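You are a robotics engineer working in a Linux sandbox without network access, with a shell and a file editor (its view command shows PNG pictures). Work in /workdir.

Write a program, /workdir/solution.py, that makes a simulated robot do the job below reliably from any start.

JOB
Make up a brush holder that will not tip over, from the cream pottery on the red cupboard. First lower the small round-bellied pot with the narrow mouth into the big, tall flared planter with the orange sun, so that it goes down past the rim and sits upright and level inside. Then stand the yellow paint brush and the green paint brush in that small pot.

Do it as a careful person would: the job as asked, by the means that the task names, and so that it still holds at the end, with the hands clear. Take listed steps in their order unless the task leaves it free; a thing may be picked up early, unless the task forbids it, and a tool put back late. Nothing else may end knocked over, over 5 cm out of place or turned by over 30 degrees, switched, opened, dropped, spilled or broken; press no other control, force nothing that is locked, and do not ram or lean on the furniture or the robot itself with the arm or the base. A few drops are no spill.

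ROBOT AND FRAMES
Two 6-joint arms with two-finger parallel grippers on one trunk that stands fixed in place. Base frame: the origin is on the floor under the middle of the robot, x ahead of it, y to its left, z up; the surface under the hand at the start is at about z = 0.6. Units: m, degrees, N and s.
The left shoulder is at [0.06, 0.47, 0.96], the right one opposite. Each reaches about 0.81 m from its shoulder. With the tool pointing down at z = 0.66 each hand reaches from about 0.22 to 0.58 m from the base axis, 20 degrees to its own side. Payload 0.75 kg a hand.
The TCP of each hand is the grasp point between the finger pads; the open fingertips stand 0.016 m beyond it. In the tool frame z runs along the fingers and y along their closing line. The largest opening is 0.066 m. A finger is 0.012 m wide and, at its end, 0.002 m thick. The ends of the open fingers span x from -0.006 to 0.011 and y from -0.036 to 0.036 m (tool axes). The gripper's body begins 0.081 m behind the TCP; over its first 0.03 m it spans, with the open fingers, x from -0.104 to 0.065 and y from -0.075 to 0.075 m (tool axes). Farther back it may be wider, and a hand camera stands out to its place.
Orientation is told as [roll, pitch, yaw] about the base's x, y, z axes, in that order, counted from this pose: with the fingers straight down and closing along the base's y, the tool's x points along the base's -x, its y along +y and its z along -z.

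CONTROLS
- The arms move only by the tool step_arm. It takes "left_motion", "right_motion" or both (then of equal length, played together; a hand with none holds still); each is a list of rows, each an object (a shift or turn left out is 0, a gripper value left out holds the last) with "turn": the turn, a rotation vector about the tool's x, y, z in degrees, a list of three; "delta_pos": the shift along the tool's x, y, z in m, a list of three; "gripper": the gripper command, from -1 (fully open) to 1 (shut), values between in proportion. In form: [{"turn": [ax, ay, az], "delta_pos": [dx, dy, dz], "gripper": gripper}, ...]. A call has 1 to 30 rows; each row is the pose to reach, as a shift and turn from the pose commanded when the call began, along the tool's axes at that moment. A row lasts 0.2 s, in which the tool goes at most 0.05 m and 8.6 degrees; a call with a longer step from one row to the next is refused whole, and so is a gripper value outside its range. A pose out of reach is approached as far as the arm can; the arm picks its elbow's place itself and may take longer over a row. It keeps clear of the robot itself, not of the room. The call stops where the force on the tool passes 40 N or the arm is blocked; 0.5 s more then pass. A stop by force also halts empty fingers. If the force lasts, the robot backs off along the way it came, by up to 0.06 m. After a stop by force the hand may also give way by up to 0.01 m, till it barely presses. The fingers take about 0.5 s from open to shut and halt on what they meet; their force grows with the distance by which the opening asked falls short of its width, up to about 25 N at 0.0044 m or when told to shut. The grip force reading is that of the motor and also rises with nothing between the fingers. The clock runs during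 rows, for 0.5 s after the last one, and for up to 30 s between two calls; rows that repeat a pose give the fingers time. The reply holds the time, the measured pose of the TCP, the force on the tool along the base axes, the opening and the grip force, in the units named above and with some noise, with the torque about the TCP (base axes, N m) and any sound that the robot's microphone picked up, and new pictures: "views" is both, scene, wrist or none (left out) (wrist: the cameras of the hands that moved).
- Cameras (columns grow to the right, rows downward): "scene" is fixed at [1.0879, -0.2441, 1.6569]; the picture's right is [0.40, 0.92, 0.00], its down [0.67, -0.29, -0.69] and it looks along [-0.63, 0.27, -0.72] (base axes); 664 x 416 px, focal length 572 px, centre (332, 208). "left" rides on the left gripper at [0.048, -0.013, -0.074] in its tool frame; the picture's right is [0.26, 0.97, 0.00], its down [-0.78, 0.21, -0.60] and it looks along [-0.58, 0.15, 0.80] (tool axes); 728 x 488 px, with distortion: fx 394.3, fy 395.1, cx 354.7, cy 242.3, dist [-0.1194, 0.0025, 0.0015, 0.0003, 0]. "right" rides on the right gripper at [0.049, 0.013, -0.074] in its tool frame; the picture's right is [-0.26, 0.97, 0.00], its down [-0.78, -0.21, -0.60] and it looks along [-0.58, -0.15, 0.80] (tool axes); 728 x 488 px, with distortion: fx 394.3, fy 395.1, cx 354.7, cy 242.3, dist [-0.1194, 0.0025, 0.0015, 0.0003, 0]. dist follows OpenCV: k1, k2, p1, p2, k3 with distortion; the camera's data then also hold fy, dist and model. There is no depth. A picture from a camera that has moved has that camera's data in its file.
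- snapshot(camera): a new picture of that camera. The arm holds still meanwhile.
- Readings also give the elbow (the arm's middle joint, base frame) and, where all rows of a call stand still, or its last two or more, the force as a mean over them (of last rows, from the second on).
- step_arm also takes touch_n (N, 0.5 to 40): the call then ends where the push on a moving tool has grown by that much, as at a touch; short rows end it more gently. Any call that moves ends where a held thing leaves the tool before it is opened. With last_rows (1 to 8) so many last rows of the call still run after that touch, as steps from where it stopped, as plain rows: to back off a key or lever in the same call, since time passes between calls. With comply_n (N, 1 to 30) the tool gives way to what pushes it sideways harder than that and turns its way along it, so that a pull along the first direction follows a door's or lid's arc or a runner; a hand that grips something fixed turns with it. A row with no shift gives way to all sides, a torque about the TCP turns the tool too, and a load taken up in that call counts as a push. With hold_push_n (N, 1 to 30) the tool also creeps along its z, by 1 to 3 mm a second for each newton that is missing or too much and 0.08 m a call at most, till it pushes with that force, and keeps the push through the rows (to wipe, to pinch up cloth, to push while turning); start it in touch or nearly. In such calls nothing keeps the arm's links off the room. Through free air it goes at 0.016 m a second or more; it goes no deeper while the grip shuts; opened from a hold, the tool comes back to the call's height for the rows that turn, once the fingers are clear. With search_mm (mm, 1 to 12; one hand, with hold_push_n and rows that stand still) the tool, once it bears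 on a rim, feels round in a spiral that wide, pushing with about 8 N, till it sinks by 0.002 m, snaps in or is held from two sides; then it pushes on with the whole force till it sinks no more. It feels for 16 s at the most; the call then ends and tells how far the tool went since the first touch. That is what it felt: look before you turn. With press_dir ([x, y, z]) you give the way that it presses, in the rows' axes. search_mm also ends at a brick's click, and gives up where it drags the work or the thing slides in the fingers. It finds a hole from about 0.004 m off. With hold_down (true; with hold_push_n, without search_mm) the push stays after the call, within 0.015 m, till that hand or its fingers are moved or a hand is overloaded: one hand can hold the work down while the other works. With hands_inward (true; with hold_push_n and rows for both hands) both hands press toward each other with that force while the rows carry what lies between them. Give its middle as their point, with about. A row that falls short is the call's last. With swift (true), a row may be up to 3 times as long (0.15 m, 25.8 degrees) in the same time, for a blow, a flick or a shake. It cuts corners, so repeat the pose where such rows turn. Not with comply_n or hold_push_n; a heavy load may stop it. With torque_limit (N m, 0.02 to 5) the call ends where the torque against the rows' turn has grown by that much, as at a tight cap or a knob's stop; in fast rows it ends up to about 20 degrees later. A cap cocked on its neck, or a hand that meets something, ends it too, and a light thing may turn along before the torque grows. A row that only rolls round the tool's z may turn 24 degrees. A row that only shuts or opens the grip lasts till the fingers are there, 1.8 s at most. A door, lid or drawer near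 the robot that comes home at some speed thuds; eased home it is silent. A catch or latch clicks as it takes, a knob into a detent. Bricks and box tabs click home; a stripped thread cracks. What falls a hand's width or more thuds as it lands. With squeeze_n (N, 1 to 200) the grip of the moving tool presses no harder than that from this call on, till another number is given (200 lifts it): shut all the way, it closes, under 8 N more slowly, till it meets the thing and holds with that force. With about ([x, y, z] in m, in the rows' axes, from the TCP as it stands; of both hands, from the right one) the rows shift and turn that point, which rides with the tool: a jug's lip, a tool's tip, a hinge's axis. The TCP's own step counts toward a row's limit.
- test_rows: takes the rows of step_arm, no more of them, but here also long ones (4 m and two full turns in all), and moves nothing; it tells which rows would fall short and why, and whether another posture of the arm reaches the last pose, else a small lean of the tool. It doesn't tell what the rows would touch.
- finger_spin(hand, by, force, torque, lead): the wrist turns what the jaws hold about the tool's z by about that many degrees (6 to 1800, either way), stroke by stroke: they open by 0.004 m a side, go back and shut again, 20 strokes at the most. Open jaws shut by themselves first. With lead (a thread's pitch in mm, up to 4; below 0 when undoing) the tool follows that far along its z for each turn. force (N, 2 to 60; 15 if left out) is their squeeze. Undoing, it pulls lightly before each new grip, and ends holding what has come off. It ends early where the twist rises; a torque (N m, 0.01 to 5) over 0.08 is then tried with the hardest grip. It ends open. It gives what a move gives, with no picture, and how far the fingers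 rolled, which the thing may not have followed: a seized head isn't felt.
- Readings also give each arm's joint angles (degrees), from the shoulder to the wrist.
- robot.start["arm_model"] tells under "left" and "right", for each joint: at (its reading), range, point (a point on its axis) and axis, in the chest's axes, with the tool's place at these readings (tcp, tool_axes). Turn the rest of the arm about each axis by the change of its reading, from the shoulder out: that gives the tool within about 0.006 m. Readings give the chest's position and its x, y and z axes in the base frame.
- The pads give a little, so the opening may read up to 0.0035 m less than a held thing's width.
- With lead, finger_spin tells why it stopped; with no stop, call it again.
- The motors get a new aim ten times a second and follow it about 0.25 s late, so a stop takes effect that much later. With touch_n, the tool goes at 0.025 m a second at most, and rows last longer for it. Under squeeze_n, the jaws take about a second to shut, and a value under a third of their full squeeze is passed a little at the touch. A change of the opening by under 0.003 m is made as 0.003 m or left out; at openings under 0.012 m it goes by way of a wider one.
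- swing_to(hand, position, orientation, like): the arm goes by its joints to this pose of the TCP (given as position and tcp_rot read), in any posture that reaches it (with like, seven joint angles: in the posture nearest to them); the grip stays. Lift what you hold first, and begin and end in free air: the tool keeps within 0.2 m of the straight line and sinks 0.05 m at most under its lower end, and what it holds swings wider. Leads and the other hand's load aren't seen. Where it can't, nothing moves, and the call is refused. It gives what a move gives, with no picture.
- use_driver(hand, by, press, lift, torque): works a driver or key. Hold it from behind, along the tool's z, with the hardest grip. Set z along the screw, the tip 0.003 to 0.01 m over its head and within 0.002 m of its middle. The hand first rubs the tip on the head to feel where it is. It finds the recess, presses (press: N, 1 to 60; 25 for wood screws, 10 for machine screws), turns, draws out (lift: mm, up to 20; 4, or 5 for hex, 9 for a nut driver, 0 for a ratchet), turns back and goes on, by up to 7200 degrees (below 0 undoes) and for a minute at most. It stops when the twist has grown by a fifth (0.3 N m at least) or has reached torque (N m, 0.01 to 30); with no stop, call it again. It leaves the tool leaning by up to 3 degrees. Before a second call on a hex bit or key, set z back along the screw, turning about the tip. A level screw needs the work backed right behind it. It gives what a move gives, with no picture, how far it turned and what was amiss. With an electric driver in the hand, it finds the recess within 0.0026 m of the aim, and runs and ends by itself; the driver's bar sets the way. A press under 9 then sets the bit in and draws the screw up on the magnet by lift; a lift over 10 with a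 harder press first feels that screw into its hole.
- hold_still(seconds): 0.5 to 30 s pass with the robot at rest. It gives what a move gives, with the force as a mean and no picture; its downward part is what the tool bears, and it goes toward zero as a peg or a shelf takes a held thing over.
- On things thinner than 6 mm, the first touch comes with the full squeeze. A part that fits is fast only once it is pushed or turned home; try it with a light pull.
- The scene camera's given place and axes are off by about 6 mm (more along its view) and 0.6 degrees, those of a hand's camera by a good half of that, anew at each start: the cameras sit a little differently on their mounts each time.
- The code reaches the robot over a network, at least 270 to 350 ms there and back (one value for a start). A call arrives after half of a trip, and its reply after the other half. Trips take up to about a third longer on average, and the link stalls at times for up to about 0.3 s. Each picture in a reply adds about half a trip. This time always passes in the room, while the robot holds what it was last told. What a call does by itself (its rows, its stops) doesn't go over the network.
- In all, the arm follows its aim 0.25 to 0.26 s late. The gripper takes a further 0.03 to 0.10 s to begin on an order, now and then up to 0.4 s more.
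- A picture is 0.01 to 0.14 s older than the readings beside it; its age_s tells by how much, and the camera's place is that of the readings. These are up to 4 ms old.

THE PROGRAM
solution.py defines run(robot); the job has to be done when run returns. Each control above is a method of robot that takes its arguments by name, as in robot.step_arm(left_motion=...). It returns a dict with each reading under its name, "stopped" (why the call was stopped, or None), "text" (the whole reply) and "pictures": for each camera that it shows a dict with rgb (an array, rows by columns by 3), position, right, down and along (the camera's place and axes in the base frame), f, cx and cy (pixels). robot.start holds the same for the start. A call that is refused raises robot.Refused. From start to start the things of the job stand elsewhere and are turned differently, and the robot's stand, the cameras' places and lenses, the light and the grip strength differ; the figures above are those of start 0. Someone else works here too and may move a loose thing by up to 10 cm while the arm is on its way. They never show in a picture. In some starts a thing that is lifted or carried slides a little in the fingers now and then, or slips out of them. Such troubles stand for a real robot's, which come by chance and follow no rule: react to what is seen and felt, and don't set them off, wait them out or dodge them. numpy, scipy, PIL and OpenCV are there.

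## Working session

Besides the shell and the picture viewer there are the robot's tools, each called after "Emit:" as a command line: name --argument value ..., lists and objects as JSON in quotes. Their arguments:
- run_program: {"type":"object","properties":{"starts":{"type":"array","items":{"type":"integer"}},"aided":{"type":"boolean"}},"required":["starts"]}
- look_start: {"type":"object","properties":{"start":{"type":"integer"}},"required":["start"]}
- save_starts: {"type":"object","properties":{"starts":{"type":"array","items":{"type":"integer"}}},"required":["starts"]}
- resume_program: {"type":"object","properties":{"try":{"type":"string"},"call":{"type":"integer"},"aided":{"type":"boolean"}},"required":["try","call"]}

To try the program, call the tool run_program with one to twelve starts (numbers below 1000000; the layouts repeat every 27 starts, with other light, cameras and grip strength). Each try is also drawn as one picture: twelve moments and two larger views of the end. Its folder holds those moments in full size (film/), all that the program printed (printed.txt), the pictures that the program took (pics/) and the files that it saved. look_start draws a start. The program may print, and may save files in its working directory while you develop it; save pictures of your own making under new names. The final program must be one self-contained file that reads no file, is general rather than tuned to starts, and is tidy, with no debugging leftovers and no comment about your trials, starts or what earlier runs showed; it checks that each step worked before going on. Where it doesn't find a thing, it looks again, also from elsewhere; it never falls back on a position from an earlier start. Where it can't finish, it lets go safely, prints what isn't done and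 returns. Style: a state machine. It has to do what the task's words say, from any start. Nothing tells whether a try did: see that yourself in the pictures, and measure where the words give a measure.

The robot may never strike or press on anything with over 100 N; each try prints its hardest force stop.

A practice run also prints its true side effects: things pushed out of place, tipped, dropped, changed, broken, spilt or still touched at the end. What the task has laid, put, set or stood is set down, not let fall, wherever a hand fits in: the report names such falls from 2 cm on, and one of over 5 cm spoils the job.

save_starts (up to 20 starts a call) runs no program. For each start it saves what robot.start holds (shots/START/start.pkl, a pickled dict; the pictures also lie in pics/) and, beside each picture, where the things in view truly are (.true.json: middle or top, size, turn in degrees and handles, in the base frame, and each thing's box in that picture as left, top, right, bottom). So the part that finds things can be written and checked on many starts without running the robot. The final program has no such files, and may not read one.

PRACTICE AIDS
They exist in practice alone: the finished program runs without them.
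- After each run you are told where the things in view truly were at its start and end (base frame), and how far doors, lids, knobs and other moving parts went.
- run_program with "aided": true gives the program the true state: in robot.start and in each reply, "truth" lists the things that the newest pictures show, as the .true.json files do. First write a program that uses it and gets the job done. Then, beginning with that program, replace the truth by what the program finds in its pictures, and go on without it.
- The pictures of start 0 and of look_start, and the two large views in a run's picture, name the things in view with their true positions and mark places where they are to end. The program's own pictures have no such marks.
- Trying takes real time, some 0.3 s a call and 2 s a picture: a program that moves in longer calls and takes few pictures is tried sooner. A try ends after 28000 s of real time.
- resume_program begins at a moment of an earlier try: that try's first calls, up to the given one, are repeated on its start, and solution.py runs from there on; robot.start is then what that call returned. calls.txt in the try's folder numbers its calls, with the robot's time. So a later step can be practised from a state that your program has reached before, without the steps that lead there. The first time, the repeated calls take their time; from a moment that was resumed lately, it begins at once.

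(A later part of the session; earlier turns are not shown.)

```bash
cd /workdir && ls && wc -l src/*.py && cat build.sh
```

```text
__pycache__
all.py
build.sh
e1.py
e2.py
e3.py
ed.py
fitfinger.py
fitshape.py
laytop.py
lib.py
logm.py
m0.png
m1.png
m2.png
ml.png
mont.py
mr.png
o1.txt
old
pics
runs
shape.pkl
shots
solution.py
src
start0
summ.py
t.png
t1.py
t2.png
t2.py
t3.py
t_log.py
t_path.py
t_plan.py
t_scene.py
t_stand.py
t_tip.py
t_tip2.py
t_tipdata.py
tip.pkl
topview.py
tr.sh
vm.py
   151 src/a_kin.py
    82 src/b_view.py
   258 src/c_things.py
   304 src/d_world.py
   276 src/e_find.py
   191 src/f_space.py
   323 src/g_plan.py
   125 src/h_arm.py
   487 src/i_job.py
   107 src/z_dev.py
  2304 total
#!/bin/sh
# ./build.sh dev ['{"pot":3}'] | final
cd /workdir; if [ "$1" = final ]; then cat src/[a-y]_*.py > solution.py; else cat src/[a-z]_*.py > solution.py; [ -n "$2" ] && sed -i "s/^INJECT = {}   #INJ/INJECT = $2/" solution.py; fi; python3 -m py_compile solution.py && wc -l solution.py
```

```bash
cd /workdir && cat src/a_kin.py src/b_view.py src/c_things.py
```

```text
"""Builds a brush holder: the small pot goes into the planter, then both brushes into the pot.

The cameras are tied to the arms by a Kalman filter that matches outlines of the known shapes.
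A sampling planner picks hand, grip and path, and a state machine runs the job.
"""
from collections import namedtuple

import cv2
import numpy as np
from scipy.sparse.csgraph import dijkstra
from scipy.spatial.transform import Rotation

# ---------------------------------------------------------------- geometry and kinematics

HANDS = ("left", "right")
UP = np.array([0.0, 0.0, 1.0])
DOWN_POSE = np.diag([-1.0, 1.0, -1.0])
DEG = np.pi / 180

SHOULDER = {"left": np.array([0.06, 0.47, 0.96]), "right": np.array([0.06, -0.47, 0.96])}
UPPER, UPPER_BEND, FORE, HAND = 0.30585, 11.227 * DEG, 0.30, 0.1998
FLANGE = np.array([[0.0, 0, 1], [0, 1, 0], [-1, 0, 0]])
FULL_OPEN = 0.066


def other_hand(hand):
    return HANDS[hand == "left"]


def unit(v):
    v = np.asarray(v, float)
    return v / (length(v)[..., None] + 1e-12)


def length(v):
    return np.sqrt(np.sum(np.square(v), -1))


def rot(vec):
    vec = np.asarray(vec, float)
    return Rotation.from_rotvec(vec.reshape(-1, 3)).as_matrix().reshape(vec.shape + (3,))


def rotvec(R):
    return Rotation.from_matrix(R.reshape(-1, 3, 3)).as_rotvec().reshape(R.shape[:-1])


def axis_rot(axis, angle):
    """Rotation matrices about a coordinate axis for an array of angles."""
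    angle = np.asarray(angle, float)
    c, s = np.cos(angle), np.sin(angle)
    i, j = (axis + 1) % 3, (axis + 2) % 3
    R = np.zeros(angle.shape + (3, 3))
    R[..., axis, axis] = 1
    R[..., i, i], R[..., j, j], R[..., i, j], R[..., j, i] = c, c, -s, s
    return R


def heading(angle):
    angle = np.asarray(angle, float)
    return np.stack([np.cos(angle), np.sin(angle), np.zeros_like(angle)], -1)


def bearing(v):
    return np.arctan2(v[..., 1], v[..., 0])


def tilt(pose):
    return np.arccos(np.clip(pose.axis[..., 2], -1, 1))


def grid(*axes):
    """All combinations of the given values, one flat array for each axis."""
    return [a.ravel() for a in np.meshgrid(*axes, indexing="ij")]


class Pose:
    """A rigid pose, or an array of them that broadcasts like any numpy array."""

    def __init__(self, p, R):
        p, R = np.asarray(p, float), np.asarray(R, float)
        self.shape = np.broadcast_shapes(p.shape[:-1], R.shape[:-2])
        self.p, self.R = np.broadcast_to(p, self.shape + (3,)), np.broadcast_to(R, self.shape + (3, 3))

    def __getitem__(self, index):
        return Pose(self.p[index], self.R[index])

    def __matmul__(self, other):
        return Pose(self.p + (self.R @ other.p[..., None])[..., 0], self.R @ other.R)

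    def inv(self):
        Rt = np.swapaxes(self.R, -1, -2)
        return Pose(-(Rt @ self.p[..., None])[..., 0], Rt)

    def apply(self, points):
        return self.p[..., None, :] + points @ np.swapaxes(self.R, -1, -2)

    def shifted(self, offset):
        return Pose(self.p + offset, self.R)

    def toward(self, other, share):
        share = np.asarray(share, float)[..., None]
        return Pose(self.p + share * (other.p - self.p), rot(share * rotvec(other.R @ self.inv().R)) @ self.R)

    @property
    def axis(self):
        return self.R[..., 2]


def forward(hand, q):
    """Elbow, wrist and tool pose for joint vectors of any leading shape."""
    q = np.asarray(q, float)
    Rz = axis_rot(2, q[..., 0])
    elbow = SHOULDER[hand] + UPPER * (Rz @ axis_rot(1, q[..., 1] + UPPER_BEND))[..., 2]
    Rf = Rz @ axis_rot(1, q[..., 1] + q[..., 2])
    wrist = elbow + FORE * Rf[..., 0]
    R = Rf @ axis_rot(0, q[..., 3]) @ axis_rot(1, q[..., 4]) @ axis_rot(0, q[..., 5]) @ FLANGE
    return elbow, wrist, Pose(wrist + HAND * R[..., 2], R)


def tool_at(hand, q):
    return forward(hand, q)[2]


def inverse(hand, pose):
    """Elbow-up, wrist-down joint vectors for tool poses; NaN where a pose is out of reach."""
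    w = pose.p - HAND * pose.axis - SHOULDER[hand]
    q0 = bearing(w)
    r = np.hypot(w[..., 0], w[..., 1])
    d = np.hypot(r, w[..., 2])
    with np.errstate(invalid="ignore"):
        a = np.arccos((UPPER ** 2 + d ** 2 - FORE ** 2) / (2 * UPPER * d))
        b = np.arccos((FORE ** 2 + d ** 2 - UPPER ** 2) / (2 * FORE * d))
    rise = np.arctan2(w[..., 2], r)
    q1 = np.pi / 2 - rise - a - UPPER_BEND
    q2 = b - rise - q1
    M = np.swapaxes(axis_rot(2, q0) @ axis_rot(1, q1 + q2), -1, -2) @ pose.R @ FLANGE.T
    q4 = np.arccos(np.clip(M[..., 0, 0], -1, 1))
    q3 = np.arctan2(M[..., 1, 0], -M[..., 2, 0])
    q5 = np.arctan2(M[..., 0, 1], M[..., 0, 2])
    return np.stack([q0, q1, q2, q3, q4, q5], -1)


Reading = namedtuple("Reading", "q pose width angles")


def read_arm(hand, reply):
    R = Rotation.from_euler("xyz", reply[hand + "_tcp_rot"], degrees=True).as_matrix() @ DOWN_POSE
    a, s = reply[hand + "_joint angles"], -1 if hand == "left" else 1
    q = np.radians([s * a[0], a[1], a[3] - 90, s * a[4], a[5], s * a[6]])
    return Reading(q, Pose(reply[hand + "_position"], R), reply[hand + "_grip_width"], a)


# ---------------------------------------------------------------- pictures

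def sample(image, u, outside=0.0):
    """Bilinear lookup of an image at pixel positions of any shape."""
    h, w = image.shape
    x, y = np.nan_to_num(u[..., 0], nan=-9), np.nan_to_num(u[..., 1], nan=-9)
    inside = (x >= 0) & (y >= 0) & (x < w - 1) & (y < h - 1)
    x, y = np.where(inside, x, 0), np.where(inside, y, 0)
    i, j = y.astype(int), x.astype(int)
    a, b, flat, k = y - i, x - j, image.ravel(), i * w + j
    value = (1 - a) * ((1 - b) * flat[k] + b * flat[k + 1]) + a * ((1 - b) * flat[k + w] + b * flat[k + w + 1])
    return np.where(inside, value, outside)


def ramp(value, low, high):
    return np.clip((value - low) / (high - low), 0, 1)


class View:
    """One picture with its camera data, the arms' readings and its colour maps."""

    def __init__(self, camera, picture, readings):
        self.camera, self.readings = camera, dict(readings)
        u, _, v = np.linalg.svd(np.stack([picture["right"], picture["down"], picture["along"]], 1))
        self.given = Pose(picture["position"], u @ v)
        self.f = np.array([picture["f"], picture.get("fy", picture["f"])])
        self.centre = np.array([picture["cx"], picture["cy"]]) - 0.5
        self.dist = picture.get("dist", np.zeros(5))
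        self.size = np.array(picture["rgb"].shape[1::-1])
        R, G, B = cv2.split(cv2.GaussianBlur(picture["rgb"].astype("f4"), (0, 0), 0.7))
        peak = np.maximum(np.maximum(R, G), B)
        paint, greenness = np.clip((G - B) / (peak + 12), 0, 1), ramp(G / (R + 1), 1.0, 1.2)
        vivid = paint / 2 + np.log1p(np.maximum(G - B, 0) / 8) / 6
        red = (R > 28) & (R > 1.8 * G) & (R > 1.6 * B) & (G - B < 0.12 * R)
        self.maps = {
            "light": G,
            "shade": np.sqrt(peak),
            "dark": peak < 32,
            "red": red,
            "ground": red | (G > 70) & (paint < 0.08),
            "cream": (G > 35) & (G > 0.28 * R) & (G - B > 0.03 * G) & (G < 1.15 * R),
            "blue": (B > 30) & (B > 1.6 * R) & (B > G),
            "paint": paint,
            "vivid": vivid,
            "yellow": vivid * (1 - greenness),
            "green": vivid * greenness,
        }
        self.maps = {name: image.astype("f4") for name, image in self.maps.items()}

    def at(self, name, u, blur=0, outside=0.0):
        if blur and (name, blur) not in self.maps:
            self.maps[name, blur] = cv2.GaussianBlur(self.maps[name], (0, 0), blur)
        return sample(self.maps[(name, blur) if blur else name], u, outside)

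    def pixels(self, points):
        """Pixel positions of points in the camera's frame."""
        x = points[..., :2] / np.maximum(points[..., 2:], 1e-3)
        r2 = np.minimum((x * x).sum(-1, keepdims=True), 2.4)
        k, a, b = self.dist, x[..., :1], x[..., 1:]
        skew = np.concatenate([2 * k[2] * a * b + k[3] * (r2 + 2 * a * a),
                               k[2] * (r2 + 2 * b * b) + 2 * k[3] * a * b], -1)
        return (x * (1 + k[0] * r2 + k[1] * r2 * r2) + np.where(r2 < 2.4, skew, 0)) * self.f + self.centre

    def shows(self, u, border=3):
        return np.all((u > border) & (u < self.size - 1 - border), -1)

    def across(self, u, normal, blur=0):
        """A lookup of the maps at so many pixels, or units of the blur, along the normals."""
        return lambda name, by: self.at(name, u + np.multiply(by, blur or 1)[..., None] * normal, blur)


def best_step(score, steps, reach):
    """Where each row of scores peaks within its reach, and whether the peak counts."""
    score = np.where(np.abs(steps) <= reach[:, None] + 0.5, score, 0)
    weighted = score * (1 - 0.4 * np.square(steps / (reach[:, None] + 0.5)))
    rows, j = np.arange(len(score)), np.clip(weighted.argmax(1), 1, len(steps) - 2)
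    before, peak, after = score[rows, j - 1], score[rows, j], score[rows, j + 1]
    fine = np.clip(0.5 * (before - after) / np.minimum(before - 2 * peak + after, -1e-6), -1, 1)
    offset = steps[j] + fine * (steps[1] - steps[0])
    return offset, (peak > 0.3) & (np.abs(offset) < reach)


# ---------------------------------------------------------------- the things and how they look

TOP = 0.6                          # height of the cupboard's top
TOP_DEPTH = 0.40
SHELF_Z = (0.995, 1.021)           # the shelf begins above the top's back edge
WALL_GAP = 0.145                   # from the back edge to the wall
BEAM_FRONT, BEAM_Z, BEAM_SIDE = 0.183, (0.775, 0.833), 0.595
WALL, FLOOR = 0.005, 0.007         # thickness of the pottery
POT_MIDDLE = 0.041                 # height of the pot's middle, however it lies
REST_TILTS = (0, 70 * DEG, 100 * DEG)

# A feature is a set of points on a thing, each with the direction in which the picture is searched.
# `bend` tells how they move with the thing's shape terms. `respond` scores positions shifted by so
# many pixels, and `rough` does the same in a blurred picture, in units of the blur.
Feature = namedtuple("Feature", "points bend normal respond rough")


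class Thing:
    """Something with a pose in the base frame or, while it is held, in a hand's frame."""

    def __init__(self, name):
        self.name = name
        self.pose = None
        self.hand = None               # the hand that holds it
        self.inside = None             # the vessel that it stands in

    @property
    def known(self):
        return self.pose is not None

    @property
    def on_top(self):
        return self.hand is None and self.inside is None


class Vessel(Thing):
    """Hand-made pottery: a body of revolution with a few harmonics of unknown phase on it."""

    LEVELS = np.array([0, .05, .12, .22, .35, .5, .65, .8, .92, .98, 1])
    AROUND = np.arange(48) * 2 * np.pi / 48

    def __init__(self, name, height, radii, foot_waves, lip_waves, rim_waves):
        super().__init__(name)
        self.height, self.radii = height / 1000, np.array(radii) / 1000
        self.zs, self.radius, self.mouth = self.LEVELS * self.height, self.radii.max(), self.radii[-1] - WALL
        t = np.r_[self.LEVELS, 1][:, None, None]
        radii, out = np.r_[self.radii, self.mouth][:, None, None], heading(self.AROUND)
        self.rings = radii * out + t * self.height * UP
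        swell = ((1 - t) * self.harmonics(foot_waves) + t * self.harmonics(lip_waves)) / 100
        self.bends = (radii * out)[..., None] * swell[:, :, None] \
            + UP[:, None] * (t * t * self.harmonics(rim_waves) / 1000)[:, :, None]
        self.gaps = self.gap_table()

    def harmonics(self, waves):
        columns = []
        for k, (a, b) in enumerate(np.reshape(waves, (4, 2)), 1):
            c, s = np.cos(k * self.AROUND), np.sin(k * self.AROUND)
            columns += [a * c + b * s, a * s - b * c]
        return np.stack(columns, -1)

    def gap_table(self):
        """Distance to the wall by radius (columns) and height (rows), in millimetre steps."""
        z = np.arange(0.002, self.height - 0.001, 0.001)
        wall = np.c_[np.interp(z, self.zs, self.radii) - WALL / 2, z]
        floor = np.c_[np.arange(0, self.radii[0], 0.001), np.full(len(np.arange(0, self.radii[0], 0.001)), FLOOR / 2)]
        free = np.ones((300, 200), "u1")
        for r, h in np.vstack([wall, floor]):
            free[int(round(1000 * h)) + 80, int(round(1000 * r))] = 0
        return cv2.distanceTransform(free, cv2.DIST_L2, cv2.DIST_MASK_PRECISE) / 1000 - 0.0035

    def gap(self, local):
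        """Distance of points in the vessel's frame from its wall."""
        r, z = 1000 * np.hypot(local[..., 0], local[..., 1]), 1000 * local[..., 2] + 80
        return self.gaps[np.clip(z + 0.5, 0, 299).astype(int), np.minimum(r + 0.5, 199).astype(int)]

    def spheres(self):
        ring = heading(np.arange(12) * np.pi / 6)
        levels = np.arange(0.012, self.height, 0.02)
        centres = [(np.interp(z, self.zs, self.radii) - 0.011) * ring + z * UP for z in levels]
        return np.vstack(centres), np.full(12 * len(levels), 0.012)

    def hides(self, local, eye, margin):
        """Whether the wall lies between the eye and points, all in the vessel's frame."""
        rise = eye[2] - local[:, 2:]
        t = (self.zs - local[:, 2:]) / np.where(np.abs(rise) < 1e-6, 1e-6, rise)
        r = length(local[:, None, :2] + t[..., None] * (eye[:2] - local[:, None, :2]))
        inside = (local[:, 2] < self.height) & (length(local[:, :2]) < np.interp(local[:, 2], self.zs, self.radii))
        crosses = (t > 0) & (t < 1) & (r < self.radii + margin)
        through_mouth = crosses[:, -1] & (r[:, -1] < self.mouth - margin) & (local[:, 2] > 0)
        return np.where(inside, ~through_mouth, crosses.any(1))

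    def facing(self, seen):
        """The cosine of the angle at which a camera looks into the mouth, given poses in its frame."""
        return -(unit(seen.p + self.height * seen.axis) * seen.axis).sum(-1)

    def outline(self, view, seen, waves, spacing=5):
        """Points along the silhouette, their shape terms and outward directions in the picture."""
        mesh, bends = self.rings[:-1].reshape(-1, 3), self.bends[:-1].reshape(-1, 3, 8)
        points = seen.apply(mesh + bends @ waves)
        flat = points[:, :2] / np.maximum(points[:, 2:], 0.01)
        a = cv2.convexHull(flat.astype("f4"), returnPoints=False)[:, 0]
        b = np.roll(a, -1)
        sides = length(flat[b] - flat[a]) * view.f[0]
        run = np.r_[0, np.cumsum(sides)]
        count = int(np.clip(run[-1] / spacing, 24, 140))
        t = (np.arange(count) + 0.5) / count * run[-1]
        i = np.searchsorted(run, t) - 1
        f = ((t - run[i]) / sides[i])[:, None]
        local = mesh[a[i]] * (1 - f) + mesh[b[i]] * f
        bend = bends[a[i]] * (1 - f[..., None]) + bends[b[i]] * f[..., None]
        return local, bend, ring_normals(view.pixels(seen.apply(local + bend @ waves)))

    def features(self, view, seen, waves):
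        def silhouette(at, _):
            behind = at("red", 3.5) * at("red", 5) if self.hand is None else 1 - at("dark", 3.5)
            return (at("light", -1) - at("light", 1)) * at("cream", -2.5) * behind / 40

        def lip(at, _):
            bright, dim = at("light", 1.2), at("light", -1.2)
            return 5 * (bright - dim) / (bright + 10) * (1 - at("dark", -3)) * (1 - at("red", -3)) * (1 - at("red", 2))

        found = [Feature(*self.outline(view, seen, waves), silhouette, lambda at, _: at("cream", -1.5) * at("red", 1.5))]
        if self.name == "pot" and self.facing(seen) > 0.2:
            ring, bend = self.rings[-1], self.bends[-1]
            found.append(Feature(ring, bend, ring_normals(view.pixels(seen.apply(ring + bend @ waves))), lip, rough_lip))
        return found[self.inside is not None:]

    def probes(self, view, seen, waves):
        """Points that must show the vessel's colour, a little inside its silhouette."""
        local, bend, _ = self.outline(view, seen, waves, spacing=12)
        inset = 0.003 + 2 * seen.p[2] / view.f[0]
        local = local + bend @ waves
        return local + inset * unit(UP * self.height / 2 - local)

    def colour(self, view, u):
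        return np.maximum(view.at("cream", u), view.at("blue", u) if self.name == "cup" else 0)


def rough_lip(at, _):
    """The mouth is darker and warmer in colour than the rim around it."""
    bright, dim = at("light", 1.2), at("light", -1.2)
    contrast = 2 * (bright - dim) / (bright + 10) + 4 * (at("paint", -1.2) - at("paint", 1.2))
    return np.clip(contrast, -1, 1.5) * at("cream", -1.5)


def ring_normals(u):
    """Outward directions along closed curves in the picture."""
    normal = unit(np.roll(u, -1, -2) - np.roll(u, 1, -2))[..., ::-1] * [1, -1]
    return normal * np.sign(((u - u.mean(-2, keepdims=True)) * normal).sum((-2, -1), keepdims=True))


class Brush(Thing):
    """A paint brush; its z axis runs from the handle's end to the bristles."""

    LENGTH, HANDLE, FERRULE, RADIUS = 0.18, 0.129, 0.155, 0.004
    STATIONS = np.linspace(0.008, 0.122, 16)
    height = LENGTH

    def thickness(self, s):
        return np.interp(s, [0, 0.10, self.HANDLE], [0.0023, 0.0042, 0.0038])

    def spheres(self):
        return np.linspace(0.003, self.LENGTH - 0.003, 16)[:, None] * UP, np.full(16, self.RADIUS)

    def gap(self, local):
        along = local[..., 2] - np.clip(local[..., 2], 0, self.LENGTH)
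        return np.sqrt(local[..., 0] ** 2 + local[..., 1] ** 2 + along ** 2) - self.RADIUS

    def features(self, view, seen, waves):
        tint = "paint" if self.on_top else self.name

        def across(at, scale):
            half = self.thickness(self.STATIONS)[:, None] * scale
            core = np.mean([at(tint, k * half) for k in np.linspace(-1, 1, 7)], 0)
            return 3 * (core - np.maximum(at(tint, -1.3 * half - 2), at(tint, 1.3 * half + 2)))

        def ends(at, scale):
            beyond = np.maximum(at("dark", 2 + 0.002 * scale), at("dark", 2 + 0.005 * scale))
            fall = at(tint, -1.5) - at(tint, 1.5)
            return 3 * fall * ramp(at(tint, -1.5) - 1.5 * at(tint, 3 + 0.004 * scale), 0, 0.1) * (1 - beyond)

        def rough_handle(at, scale):
            aside = 2 + 0.006 * scale
            return 2 * (at(self.name, 0) - (at(self.name, -aside) + at(self.name, aside)) / 2) / np.minimum(0.003 * scale, 1)

        def rough_ends(at, _):
            return 6 * (at(self.name, -1.5) - at(self.name, 1.5))

        def tangents(points):
            return unit(view.pixels(seen.apply(points + 0.001 * UP)) - view.pixels(seen.apply(points)))

        line, tips = self.STATIONS[:, None] * UP, np.array([0, self.HANDLE])[:, None] * UP
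        return [Feature(line, None, tangents(line)[:, ::-1] * [1, -1], across, rough_handle),
                Feature(tips, None, tangents(tips) * [[-1], [1]], ends, rough_ends)]

    def probes(self, view, seen, waves):
        return np.r_[self.STATIONS, np.linspace(0.138, 0.162, 5)][:, None] * UP

    def colour(self, view, u):
        return ramp(view.at("paint", u), 0.2, 0.35)


class Fingers(Thing):
    """A hand's own fingers, whose edges tell how its camera sits on the mount."""

    CORNERS = np.array([[13.7, 15.6, -14], [7.6, 0.4, 18], [-2.1, 0, 16.8], [-12.9, 2.9, -14]]) / 1000
    SIDES = (np.linspace(0.35, 0.95, 10), np.linspace(0.25, 0.75, 5), np.linspace(0.08, 0.95, 12))

    def __init__(self, hand):
        super().__init__(hand + " fingers")
        self.hand, self.pose = hand, Pose(np.zeros(3), np.eye(3))

    def corners(self, view, side):
        return (self.CORNERS + [0, view.readings[self.hand].width / 2, 0]) * [1, side, 1]

    def blot_out(self, view, seen):
        """Marks the fingers in their own camera's picture, where they may mirror the red top."""
        for side in (-1, 1):
            u = view.pixels(seen.apply(self.corners(view, side)))
            u[[0, 3]] += 8 * (u[[0, 3]] - u[[1, 2]])
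            for name in ("red", "ground"):
                cv2.fillPoly(view.maps[name], [np.round(u).astype("i4")], 0)

    def features(self, view, seen, waves):
        def edge(at, _):
            return np.minimum((at("shade", 1.5) - at("shade", -1.5)) / 3, 1.5) * (at("shade", -2) < 8)

        def rough(at, _):
            return np.clip(at("shade", 1.5) - at("shade", -1.5), -2, 3) / 3

        points, normals = [], []
        for side in (-1, 1):
            corners = self.corners(view, side)
            for a, b, t in zip(corners, corners[1:], self.SIDES):
                points.append(a + t[:, None] * (b - a))
                along = unit(view.pixels(seen.apply(points[-1] + 0.01 * (b - a))) - view.pixels(seen.apply(points[-1])))
                normals.append(along[:, ::-1] * [-side, side])
        return [Feature(np.vstack(points), None, np.vstack(normals), edge, rough)]


def make_things():
    things = [
        Vessel("pot", 79.6, [30.1, 33.7, 38.3, 42.6, 45.9, 47.3, 47.2, 45.1, 41.9, 39.8, 39.0],
               [-2.8, -2.2, 1.6, 0.5, -0.6, 1.9, -0.9, 0.3], [-2.2, -0.2, -0.3, 2.8, 2.2, 0.8, -0.2, 0.1],
               [-0.6, -0.2, -0.6, 0.5, -1.4, 1.4, 0.2, -0.2]),
        Vessel("planter", 109.6, [50.0, 50.9, 53.0, 54.9, 57.5, 60.4, 63.3, 66.2, 68.5, 69.6, 71.1],
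               [1.2, 0.2, 0.0, -0.4, 0.5, 0.2, 0.1, 0.1], [-0.7, 0.6, 3.0, 0.0, -0.9, -2.6, -0.8, 0.3],
               [1.4, -0.5, 1.8, -0.2, -3.0, -2.0, 0.4, -0.2]),
        Vessel("bowl", 67.9, [33.6, 37.1, 41.6, 46.6, 52.5, 57.9, 61.4, 63.6, 64.9, 65.0, 65.1],
               [-2.8, 3.0, -2.3, 0.9, -0.4, 1.4, 1.5, 0.3], [-3.2, -0.6, 2.1, 2.9, 2.1, 0.2, -0.6, 0.1],
               [0.1, 0.3, -0.7, 0.2, -1.5, -1.3, 0.4, 0.0]),
        Vessel("cup", 65.7, [31.9, 32.1, 32.7, 33.9, 35.3, 37.1, 38.8, 40.6, 41.9, 43.2, 43.4],
               [-3.9, -0.1, 2.1, -1.0, -0.9, 0.0, 0.1, -0.3], [-5.4, 0.6, 2.3, -3.3, 1.4, 1.1, -2.1, -0.6],
               [-1.2, 0.2, -1.6, -0.5, -1.6, 0.2, 1.2, 0.3]),
        Brush("yellow"), Brush("green")]
    return {thing.name: thing for thing in things}
```

```bash
cd /workdir && cat src/d_world.py
```

```text
# ---------------------------------------------------------------- the estimate of the world

def top_points(step, z=TOP):
    """A grid over all of the level that the top can take up, as rows by columns by 3."""
    x, y = np.meshgrid(np.arange(0.05, 0.85, step), np.arange(-0.8, 0.8, step), indexing="ij")
    return np.stack([x, y, np.full_like(x, z)], -1)


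CELLS = top_points(0.01)
DRIFT = np.r_[[0.0013] * 3, [0.3 * DEG] * 3]   # part of a tool's error that changes with the posture


class World:
    """Kalman filter over the errors of the cameras and arms and over the poses of the things."""

    def __init__(self):
        self.things = make_things()
        self.fingers = {hand: Fingers(hand) for hand in HANDS}
        self.readings, self.mounts = {}, {}
        self.back = None               # the top's back edge: its normal and its distance
        self.back_seen = None          # the picture that showed it, and two sight lines to it
        self.upset = False             # whether the pot may have fallen over
        self.bare = np.zeros(CELLS.shape[:2], bool)
        self.random = np.random.default_rng(0)
        spreads = {"scene": np.r_[0.003, 0.003, 0.010, [0.4 * DEG] * 3]}
        for hand in HANDS:
            spreads[hand, "joints"] = np.array([1, 0.7, 1, 1.5, 2.5, 4]) * DEG
            spreads[hand, "mount"] = np.r_[0.0025, 0.0025, 0.005, [0.3 * DEG] * 3]
            spreads[hand, "offset"] = np.full(3, 0.002)
            spreads[hand, "drift"] = DRIFT
        for name in self.things:
            spreads[name] = np.zeros(6)
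            spreads[name, "waves"] = np.full(8 if isinstance(self.things[name], Vessel) else 0, 0.7)
        ends = np.cumsum([len(s) for s in spreads.values()])
        self.at = {key: slice(end - len(s), end) for (key, s), end in zip(spreads.items(), ends)}
        self.P = np.diag(np.concatenate(list(spreads.values())) ** 2)
        self.x = np.zeros(len(self.P))
        self.x[self.at["scene"]][2] = 0.006

    # poses for the estimate, or for a batch of states X

    def error(self, key, X=None):
        e = (self.x if X is None else X)[..., self.at[key]]
        return Pose(e[..., :3], rot(e[..., 3:]))

    def tool(self, hand, reading=None, X=None):
        """Where the tool truly is when the motors give this reading."""
        X, reading = self.x if X is None else X, reading or self.readings[hand]
        bent = tool_at(hand, reading.q + X[..., self.at[hand, "joints"]])
        pose = bent @ tool_at(hand, reading.q).inv() @ reading.pose
        drift = self.error((hand, "drift"), X)
        return Pose(pose.p + drift.p, drift.R @ pose.R) @ Pose(X[..., self.at[hand, "offset"]], np.eye(3))

    def joints(self, hand):
        return inverse(hand, self.tool(hand))

    def motor_joints(self, hand, q):
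        """What the motors have to read for the arm to stand at the true joint vectors q."""
        pose = tool_at(hand, q) @ Pose(-self.x[self.at[hand, "offset"]], np.eye(3))
        drift = self.error((hand, "drift"))
        exact = inverse(hand, Pose(pose.p - drift.p, drift.R.T @ pose.R))
        return np.where(np.abs(exact - q).max(-1, keepdims=True) < 0.3, exact, q) - self.x[self.at[hand, "joints"]]

    def camera(self, view, X=None):
        if view.camera == "scene":
            return view.given @ self.error("scene", X)
        reading = view.readings[view.camera]
        mount = self.mounts.setdefault(view.camera, reading.pose.inv() @ view.given)
        return self.tool(view.camera, reading, X) @ mount @ self.error((view.camera, "mount"), X)

    def local(self, thing, X=None):
        """A thing's pose in the frame of what carries it."""
        if thing.name not in self.at:
            return thing.pose
        e = self.error(thing.name, X)
        return Pose(thing.pose.p + e.p, e.R @ thing.pose.R)

    def where(self, thing, view=None, X=None):
        if thing.hand is None:
            return self.local(thing, X)
        return self.tool(thing.hand, view and view.readings[thing.hand], X) @ self.local(thing, X)

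    def middle(self, thing):
        pose = self.where(thing)
        return pose.p + pose.axis * thing.height / 2

    def waves(self, thing, X=None):
        return (self.x if X is None else X)[..., self.at.get((thing.name, "waves"), slice(0))]

    def is_bare(self, points):
        """Whether some picture has shown the bare top under these points."""
        i, j = (np.round((points[..., k] - CELLS[0, 0, k]) / 0.01).astype(int) for k in (0, 1))
        return self.bare[np.clip(i, 0, len(self.bare) - 1), np.clip(j, 0, self.bare.shape[1] - 1)]

    def inset(self, points):
        """How far points are inside the top's front and back edges."""
        depth = self.back[1] - points @ self.back[0]
        return np.minimum(depth, TOP_DEPTH - depth)

    def vessels(self):
        return [t for t in self.things.values() if t.known and isinstance(t, Vessel)]

    # changes of the world

    def reset(self, key, covariance):
        block = self.at[key]
        self.x[block], self.P[block], self.P[:, block] = 0, 0, 0
        self.P[block, block] = covariance

    def put(self, thing, pose, shift, turn, hand=None, inside=None, pivot=None):
        """Sets a thing's pose with fresh spreads of position and of rotation about a pivot."""
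        thing.pose, thing.hand, thing.inside = pose, hand, inside
        self.reset(thing.name, 0)
        self.loosen(thing, shift, turn, pivot)

    def loosen(self, thing, shift, turn=(0, 0, 0), pivot=None):
        """Widens the spread of a pose; `shift` and `turn` are spreads by axis or rows of directions."""
        shift, turn = (np.diag(a) if np.ndim(a) == 1 else np.array(a) for a in (shift, turn))
        arm = np.zeros(3) if pivot is None else self.local(thing).p - pivot
        modes = np.block([[shift, 0 * shift], [np.cross(turn, arm), turn]])
        self.P[self.at[thing.name], self.at[thing.name]] += modes.T @ modes

    def put_on_top(self, thing, pose, spread):
        self.forget(thing)
        middle = pose.p + pose.axis * thing.height / 2
        if isinstance(thing, Brush):
            pose = lying(middle, bearing(pose.axis))
            self.put(thing, pose, [spread, spread, 0.0003], [0, 0, 10 * spread], pivot=np.r_[middle[:2], pose.p[2]])
        elif is_tipped(pose):
            self.put(thing, pose, [spread, spread, 0.001], [25 * spread * UP, 3 * DEG * pose.R[:, 1], 0 * UP], pivot=middle)
        else:
            self.put(thing, Pose(np.r_[pose.p[:2], TOP], np.eye(3)), [spread, spread, 0], [0, 0, 0])

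    def put_inside(self, thing, pose, vessel):
        """Sets the pose of the pot in the planter, or of a brush in the pot."""
        if isinstance(thing, Vessel):
            self.put(thing, pose, [0.003] * 3, np.array([4, 4, 2]) * DEG, None, vessel, pose.p + 0.04 * pose.axis)
        else:
            self.put(thing, pose, [0.004, 0.004, 0.001], np.full(3, 3 * DEG), None, vessel, pose.p + 0.08 * pose.axis)

    def allow_slide(self, thing):
        """Widens the spread of a held thing's pose by what it can slide and swivel between the pads."""
        if isinstance(thing, Vessel):
            self.loosen(thing, [0.0025, 0.0005, 0.0025], np.array([4, 5, 2]) * DEG, np.zeros(3))
        else:
            shifts = [0.005 * self.local(thing).axis, [0, 0.0003, 0], [0, 0, 0.001]]
            self.loosen(thing, shifts, np.array([0.5, 3, 0.5]) * DEG, np.zeros(3))

    def forget(self, thing):
        thing.pose = thing.hand = thing.inside = None
        self.reset((thing.name, "waves"), np.eye(len(self.waves(thing))) / 2)

    def note_reading(self, hand, reading):
        moved = length(reading.q - self.readings[hand].q) if hand in self.readings else 0
        self.readings[hand] = reading
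        self.redraw(hand, moved / 0.8)

    def redraw(self, hand, amount):
        """Lets the posture-bound part of a tool's error fade and be renewed."""
        block, keep = self.at[hand, "drift"], np.exp(-amount)
        self.x[block] *= keep
        self.P[block] *= keep
        self.P[:, block] *= keep
        self.P[block, block] += (1 - keep ** 2) * np.diag(DRIFT ** 2)

    # what a picture can show

    def hidden(self, points, eye, view=None, but=None, margin=0.003):
        """Whether the beam, the shelf or a vessel lies between the eye and points in the base frame."""
        def level(z):
            t = (z - points[:, 2]) / (eye[2] - points[:, 2] + 1e-9)
            return points + t[:, None] * (eye - points), (t > 0) & (t < 1)

        covered = np.zeros(len(points), bool)
        for z in BEAM_Z:
            p, between = level(z)
            covered |= between & (p[:, 0] < BEAM_FRONT + margin) & (np.abs(p[:, 1]) < BEAM_SIDE)
        if self.back:
            p, between = level(SHELF_Z[1])
            covered |= between & (p @ self.back[0] > self.back[1] - 0.01)
        for vessel in self.vessels():
            if vessel is not but:
                into = self.where(vessel, view).inv()
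                covered |= vessel.hides(into.apply(points), into.apply(eye[None])[0], margin)
        return covered

    def visible(self, view, thing, points, X=None):
        """Pixel positions of a thing's points, which of them are in plain view, and pixels per metre."""
        camera, points = self.camera(view, X), self.where(thing, view, X).apply(points)
        ahead = camera.inv().apply(points)
        u = view.pixels(ahead)
        ok = view.shows(u) & (ahead[:, 2] > 0.03)
        if not isinstance(thing, Fingers):
            ok &= ~self.hidden(points, camera.p, view, but=thing)
        return u, ok, view.f[0] / np.maximum(ahead[:, 2:], 0.03)

    def evidence(self, view, thing):
        """How many of a thing's probe points show its colour, show the bare top, and could be seen."""
        seen = self.camera(view).inv() @ self.where(thing, view)
        if seen.p[2] < 0.02 and isinstance(thing, Vessel):
            return 0, 0, 0
        probes = thing.probes(view, seen, self.waves(thing))
        u, ok, _ = self.visible(view, thing, probes)
        colour = thing.colour(view, u)
        counts = colour, ramp(view.at("red", u, 1.2), 0.8, 0.95), 1 - view.at("dark", u) * (1 - colour)
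        return tuple(float(c[ok].sum()) / len(probes) for c in counts)

    # the filter's update

    def project(self, view, thing, feature, X):
        points = feature.points
        if feature.bend is not None:
            points = points + np.einsum("nik,...k->...ni", feature.bend, self.waves(thing, X))
        return view.pixels((self.camera(view, X).inv() @ self.where(thing, view, X)).apply(points))

    def gather(self, view, things, x):
        """The features that this state puts in the picture, with their pixels and Jacobians."""
        found, X = [], x + 1e-6 * np.eye(len(x))
        for thing in things:
            seen, waves = self.camera(view, x).inv() @ self.where(thing, view, x), self.waves(thing, x)
            if seen.p[2] < 0.02 and isinstance(thing, Vessel):
                continue
            for feature in thing.features(view, seen, waves):
                points = feature.points if feature.bend is None else feature.points + feature.bend @ waves
                u, ok, scale = self.visible(view, thing, points, x)
                if ok.any():
                    J = ((self.project(view, thing, feature, X) - u) * feature.normal).sum(-1).T / 1e-6
                    found.append((thing, feature, u, ok, scale, J))
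        return found

    def align(self, view, things, root):
        """A first guess by random search, for pictures that may lie many pixels off the estimate."""
        x, modes = self.x, root.T
        for blur in (5, 3, 2):
            found = self.gather(view, things, x)
            if not found:
                break
            X = x + self.random.standard_normal((700, len(modes))) @ modes
            score = np.zeros(len(X))
            for thing, feature, _, ok, scale, _ in found:
                at = view.across(self.project(view, thing, feature, X), feature.normal, blur)
                score += feature.rough(at, scale[:, 0] / blur)[:, ok].sum(1)
            best = X[np.argsort(-score)[:25]]
            x = best[:8].mean(0)
            modes = np.vstack([(best - x) / 6, 0.2 * root.T])
        return x

    def update(self, view, things):
        """Fits the estimate to a picture; returns the share of each thing's features that matched."""
        values, vectors = np.linalg.eigh(self.P)
        root = vectors * np.sqrt(np.maximum(values, 0))
        x, spread, matched = self.x, root, {}
        doubt = [length(J[ok] @ root) for _, _, _, ok, _, J in self.gather(view, things, x)]
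        if not doubt:
            return matched
        if np.percentile(np.concatenate(doubt), 70) > 4:
            x = self.align(view, things, root)
        for span in (14, 9, 6, 4, 3):
            rows = []
            for thing, feature, u, ok, scale, J in self.gather(view, things, x):
                reach = np.minimum(3 + 3 * length(J @ root), np.clip(3 * length(J @ spread), span, 25))
                steps = np.arange(-np.ceil(reach[ok].max()) - 1, reach[ok].max() + 2, 0.5)
                normal = feature.normal[:, None]
                score = feature.respond(view.across(u[:, None] + steps[:, None] * normal, normal), scale)
                offset, good = best_step(score, steps, reach)
                good &= ok
                noise = np.hypot(0.5, (0.0002 if isinstance(thing, Fingers) else 0.0005) * scale[good, 0])
                if len(ok) == 2:
                    noise = 2.5 * noise
                rows.append((thing, ok.sum(), J[good], offset[good], noise, np.maximum(2 * noise, reach[good] / 4)))
            if not sum(len(row[3]) for row in rows):
                return matched
            J, offset, noise, soft = (np.concatenate([row[k] for row in rows]) for k in range(2, 6))
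            shared = np.concatenate([np.full(len(row[3]), max(1, len(row[3]) / 10)) for row in rows])
            A, target, residual = J @ root, offset + J @ (x - self.x), offset
            for k in (2, 1, 1, 1):
                weight = 1 / (shared * noise ** 2 * (1 + (residual / (k * soft)) ** 2) ** 2)
                information = np.eye(len(x)) + A.T @ (A * weight[:, None])
                z = np.linalg.solve(information, A.T @ (weight * target))
                residual = target - A @ z
            x, spread = self.x + root @ z, root @ np.linalg.cholesky(np.linalg.inv(information))
        self.x, self.P = x, spread @ spread.T
        fits = np.split(np.abs(residual) < 2 * noise + 0.5, np.cumsum([len(row[3]) for row in rows]))
        for (thing, count, *_), fit in zip(rows, fits):
            matched[thing.name] = matched.get(thing.name, 0) + np.array([fit.sum(), count])
        return matched


def is_tipped(pose):
    return tilt(pose) > 45 * DEG


def fallen(middle, angle, lean):
    """Poses of the pot at rest on the top, by its middle and the heading and lean of its axis."""
    R = axis_rot(2, angle) @ axis_rot(1, lean)
    return Pose(middle[..., :2] @ np.eye(2, 3) + (TOP + POT_MIDDLE) * UP - POT_MIDDLE * R[..., 2], R)


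def lying(middle, angle):
    """Poses of a brush that lies on the top, by its middle and the heading of its bristles."""
    R = axis_rot(2, angle) @ axis_rot(1, np.pi / 2)
    return Pose(middle * [1, 1, 0] + (TOP + Brush.RADIUS) * UP - R[..., 2] * Brush.LENGTH / 2, R)
```

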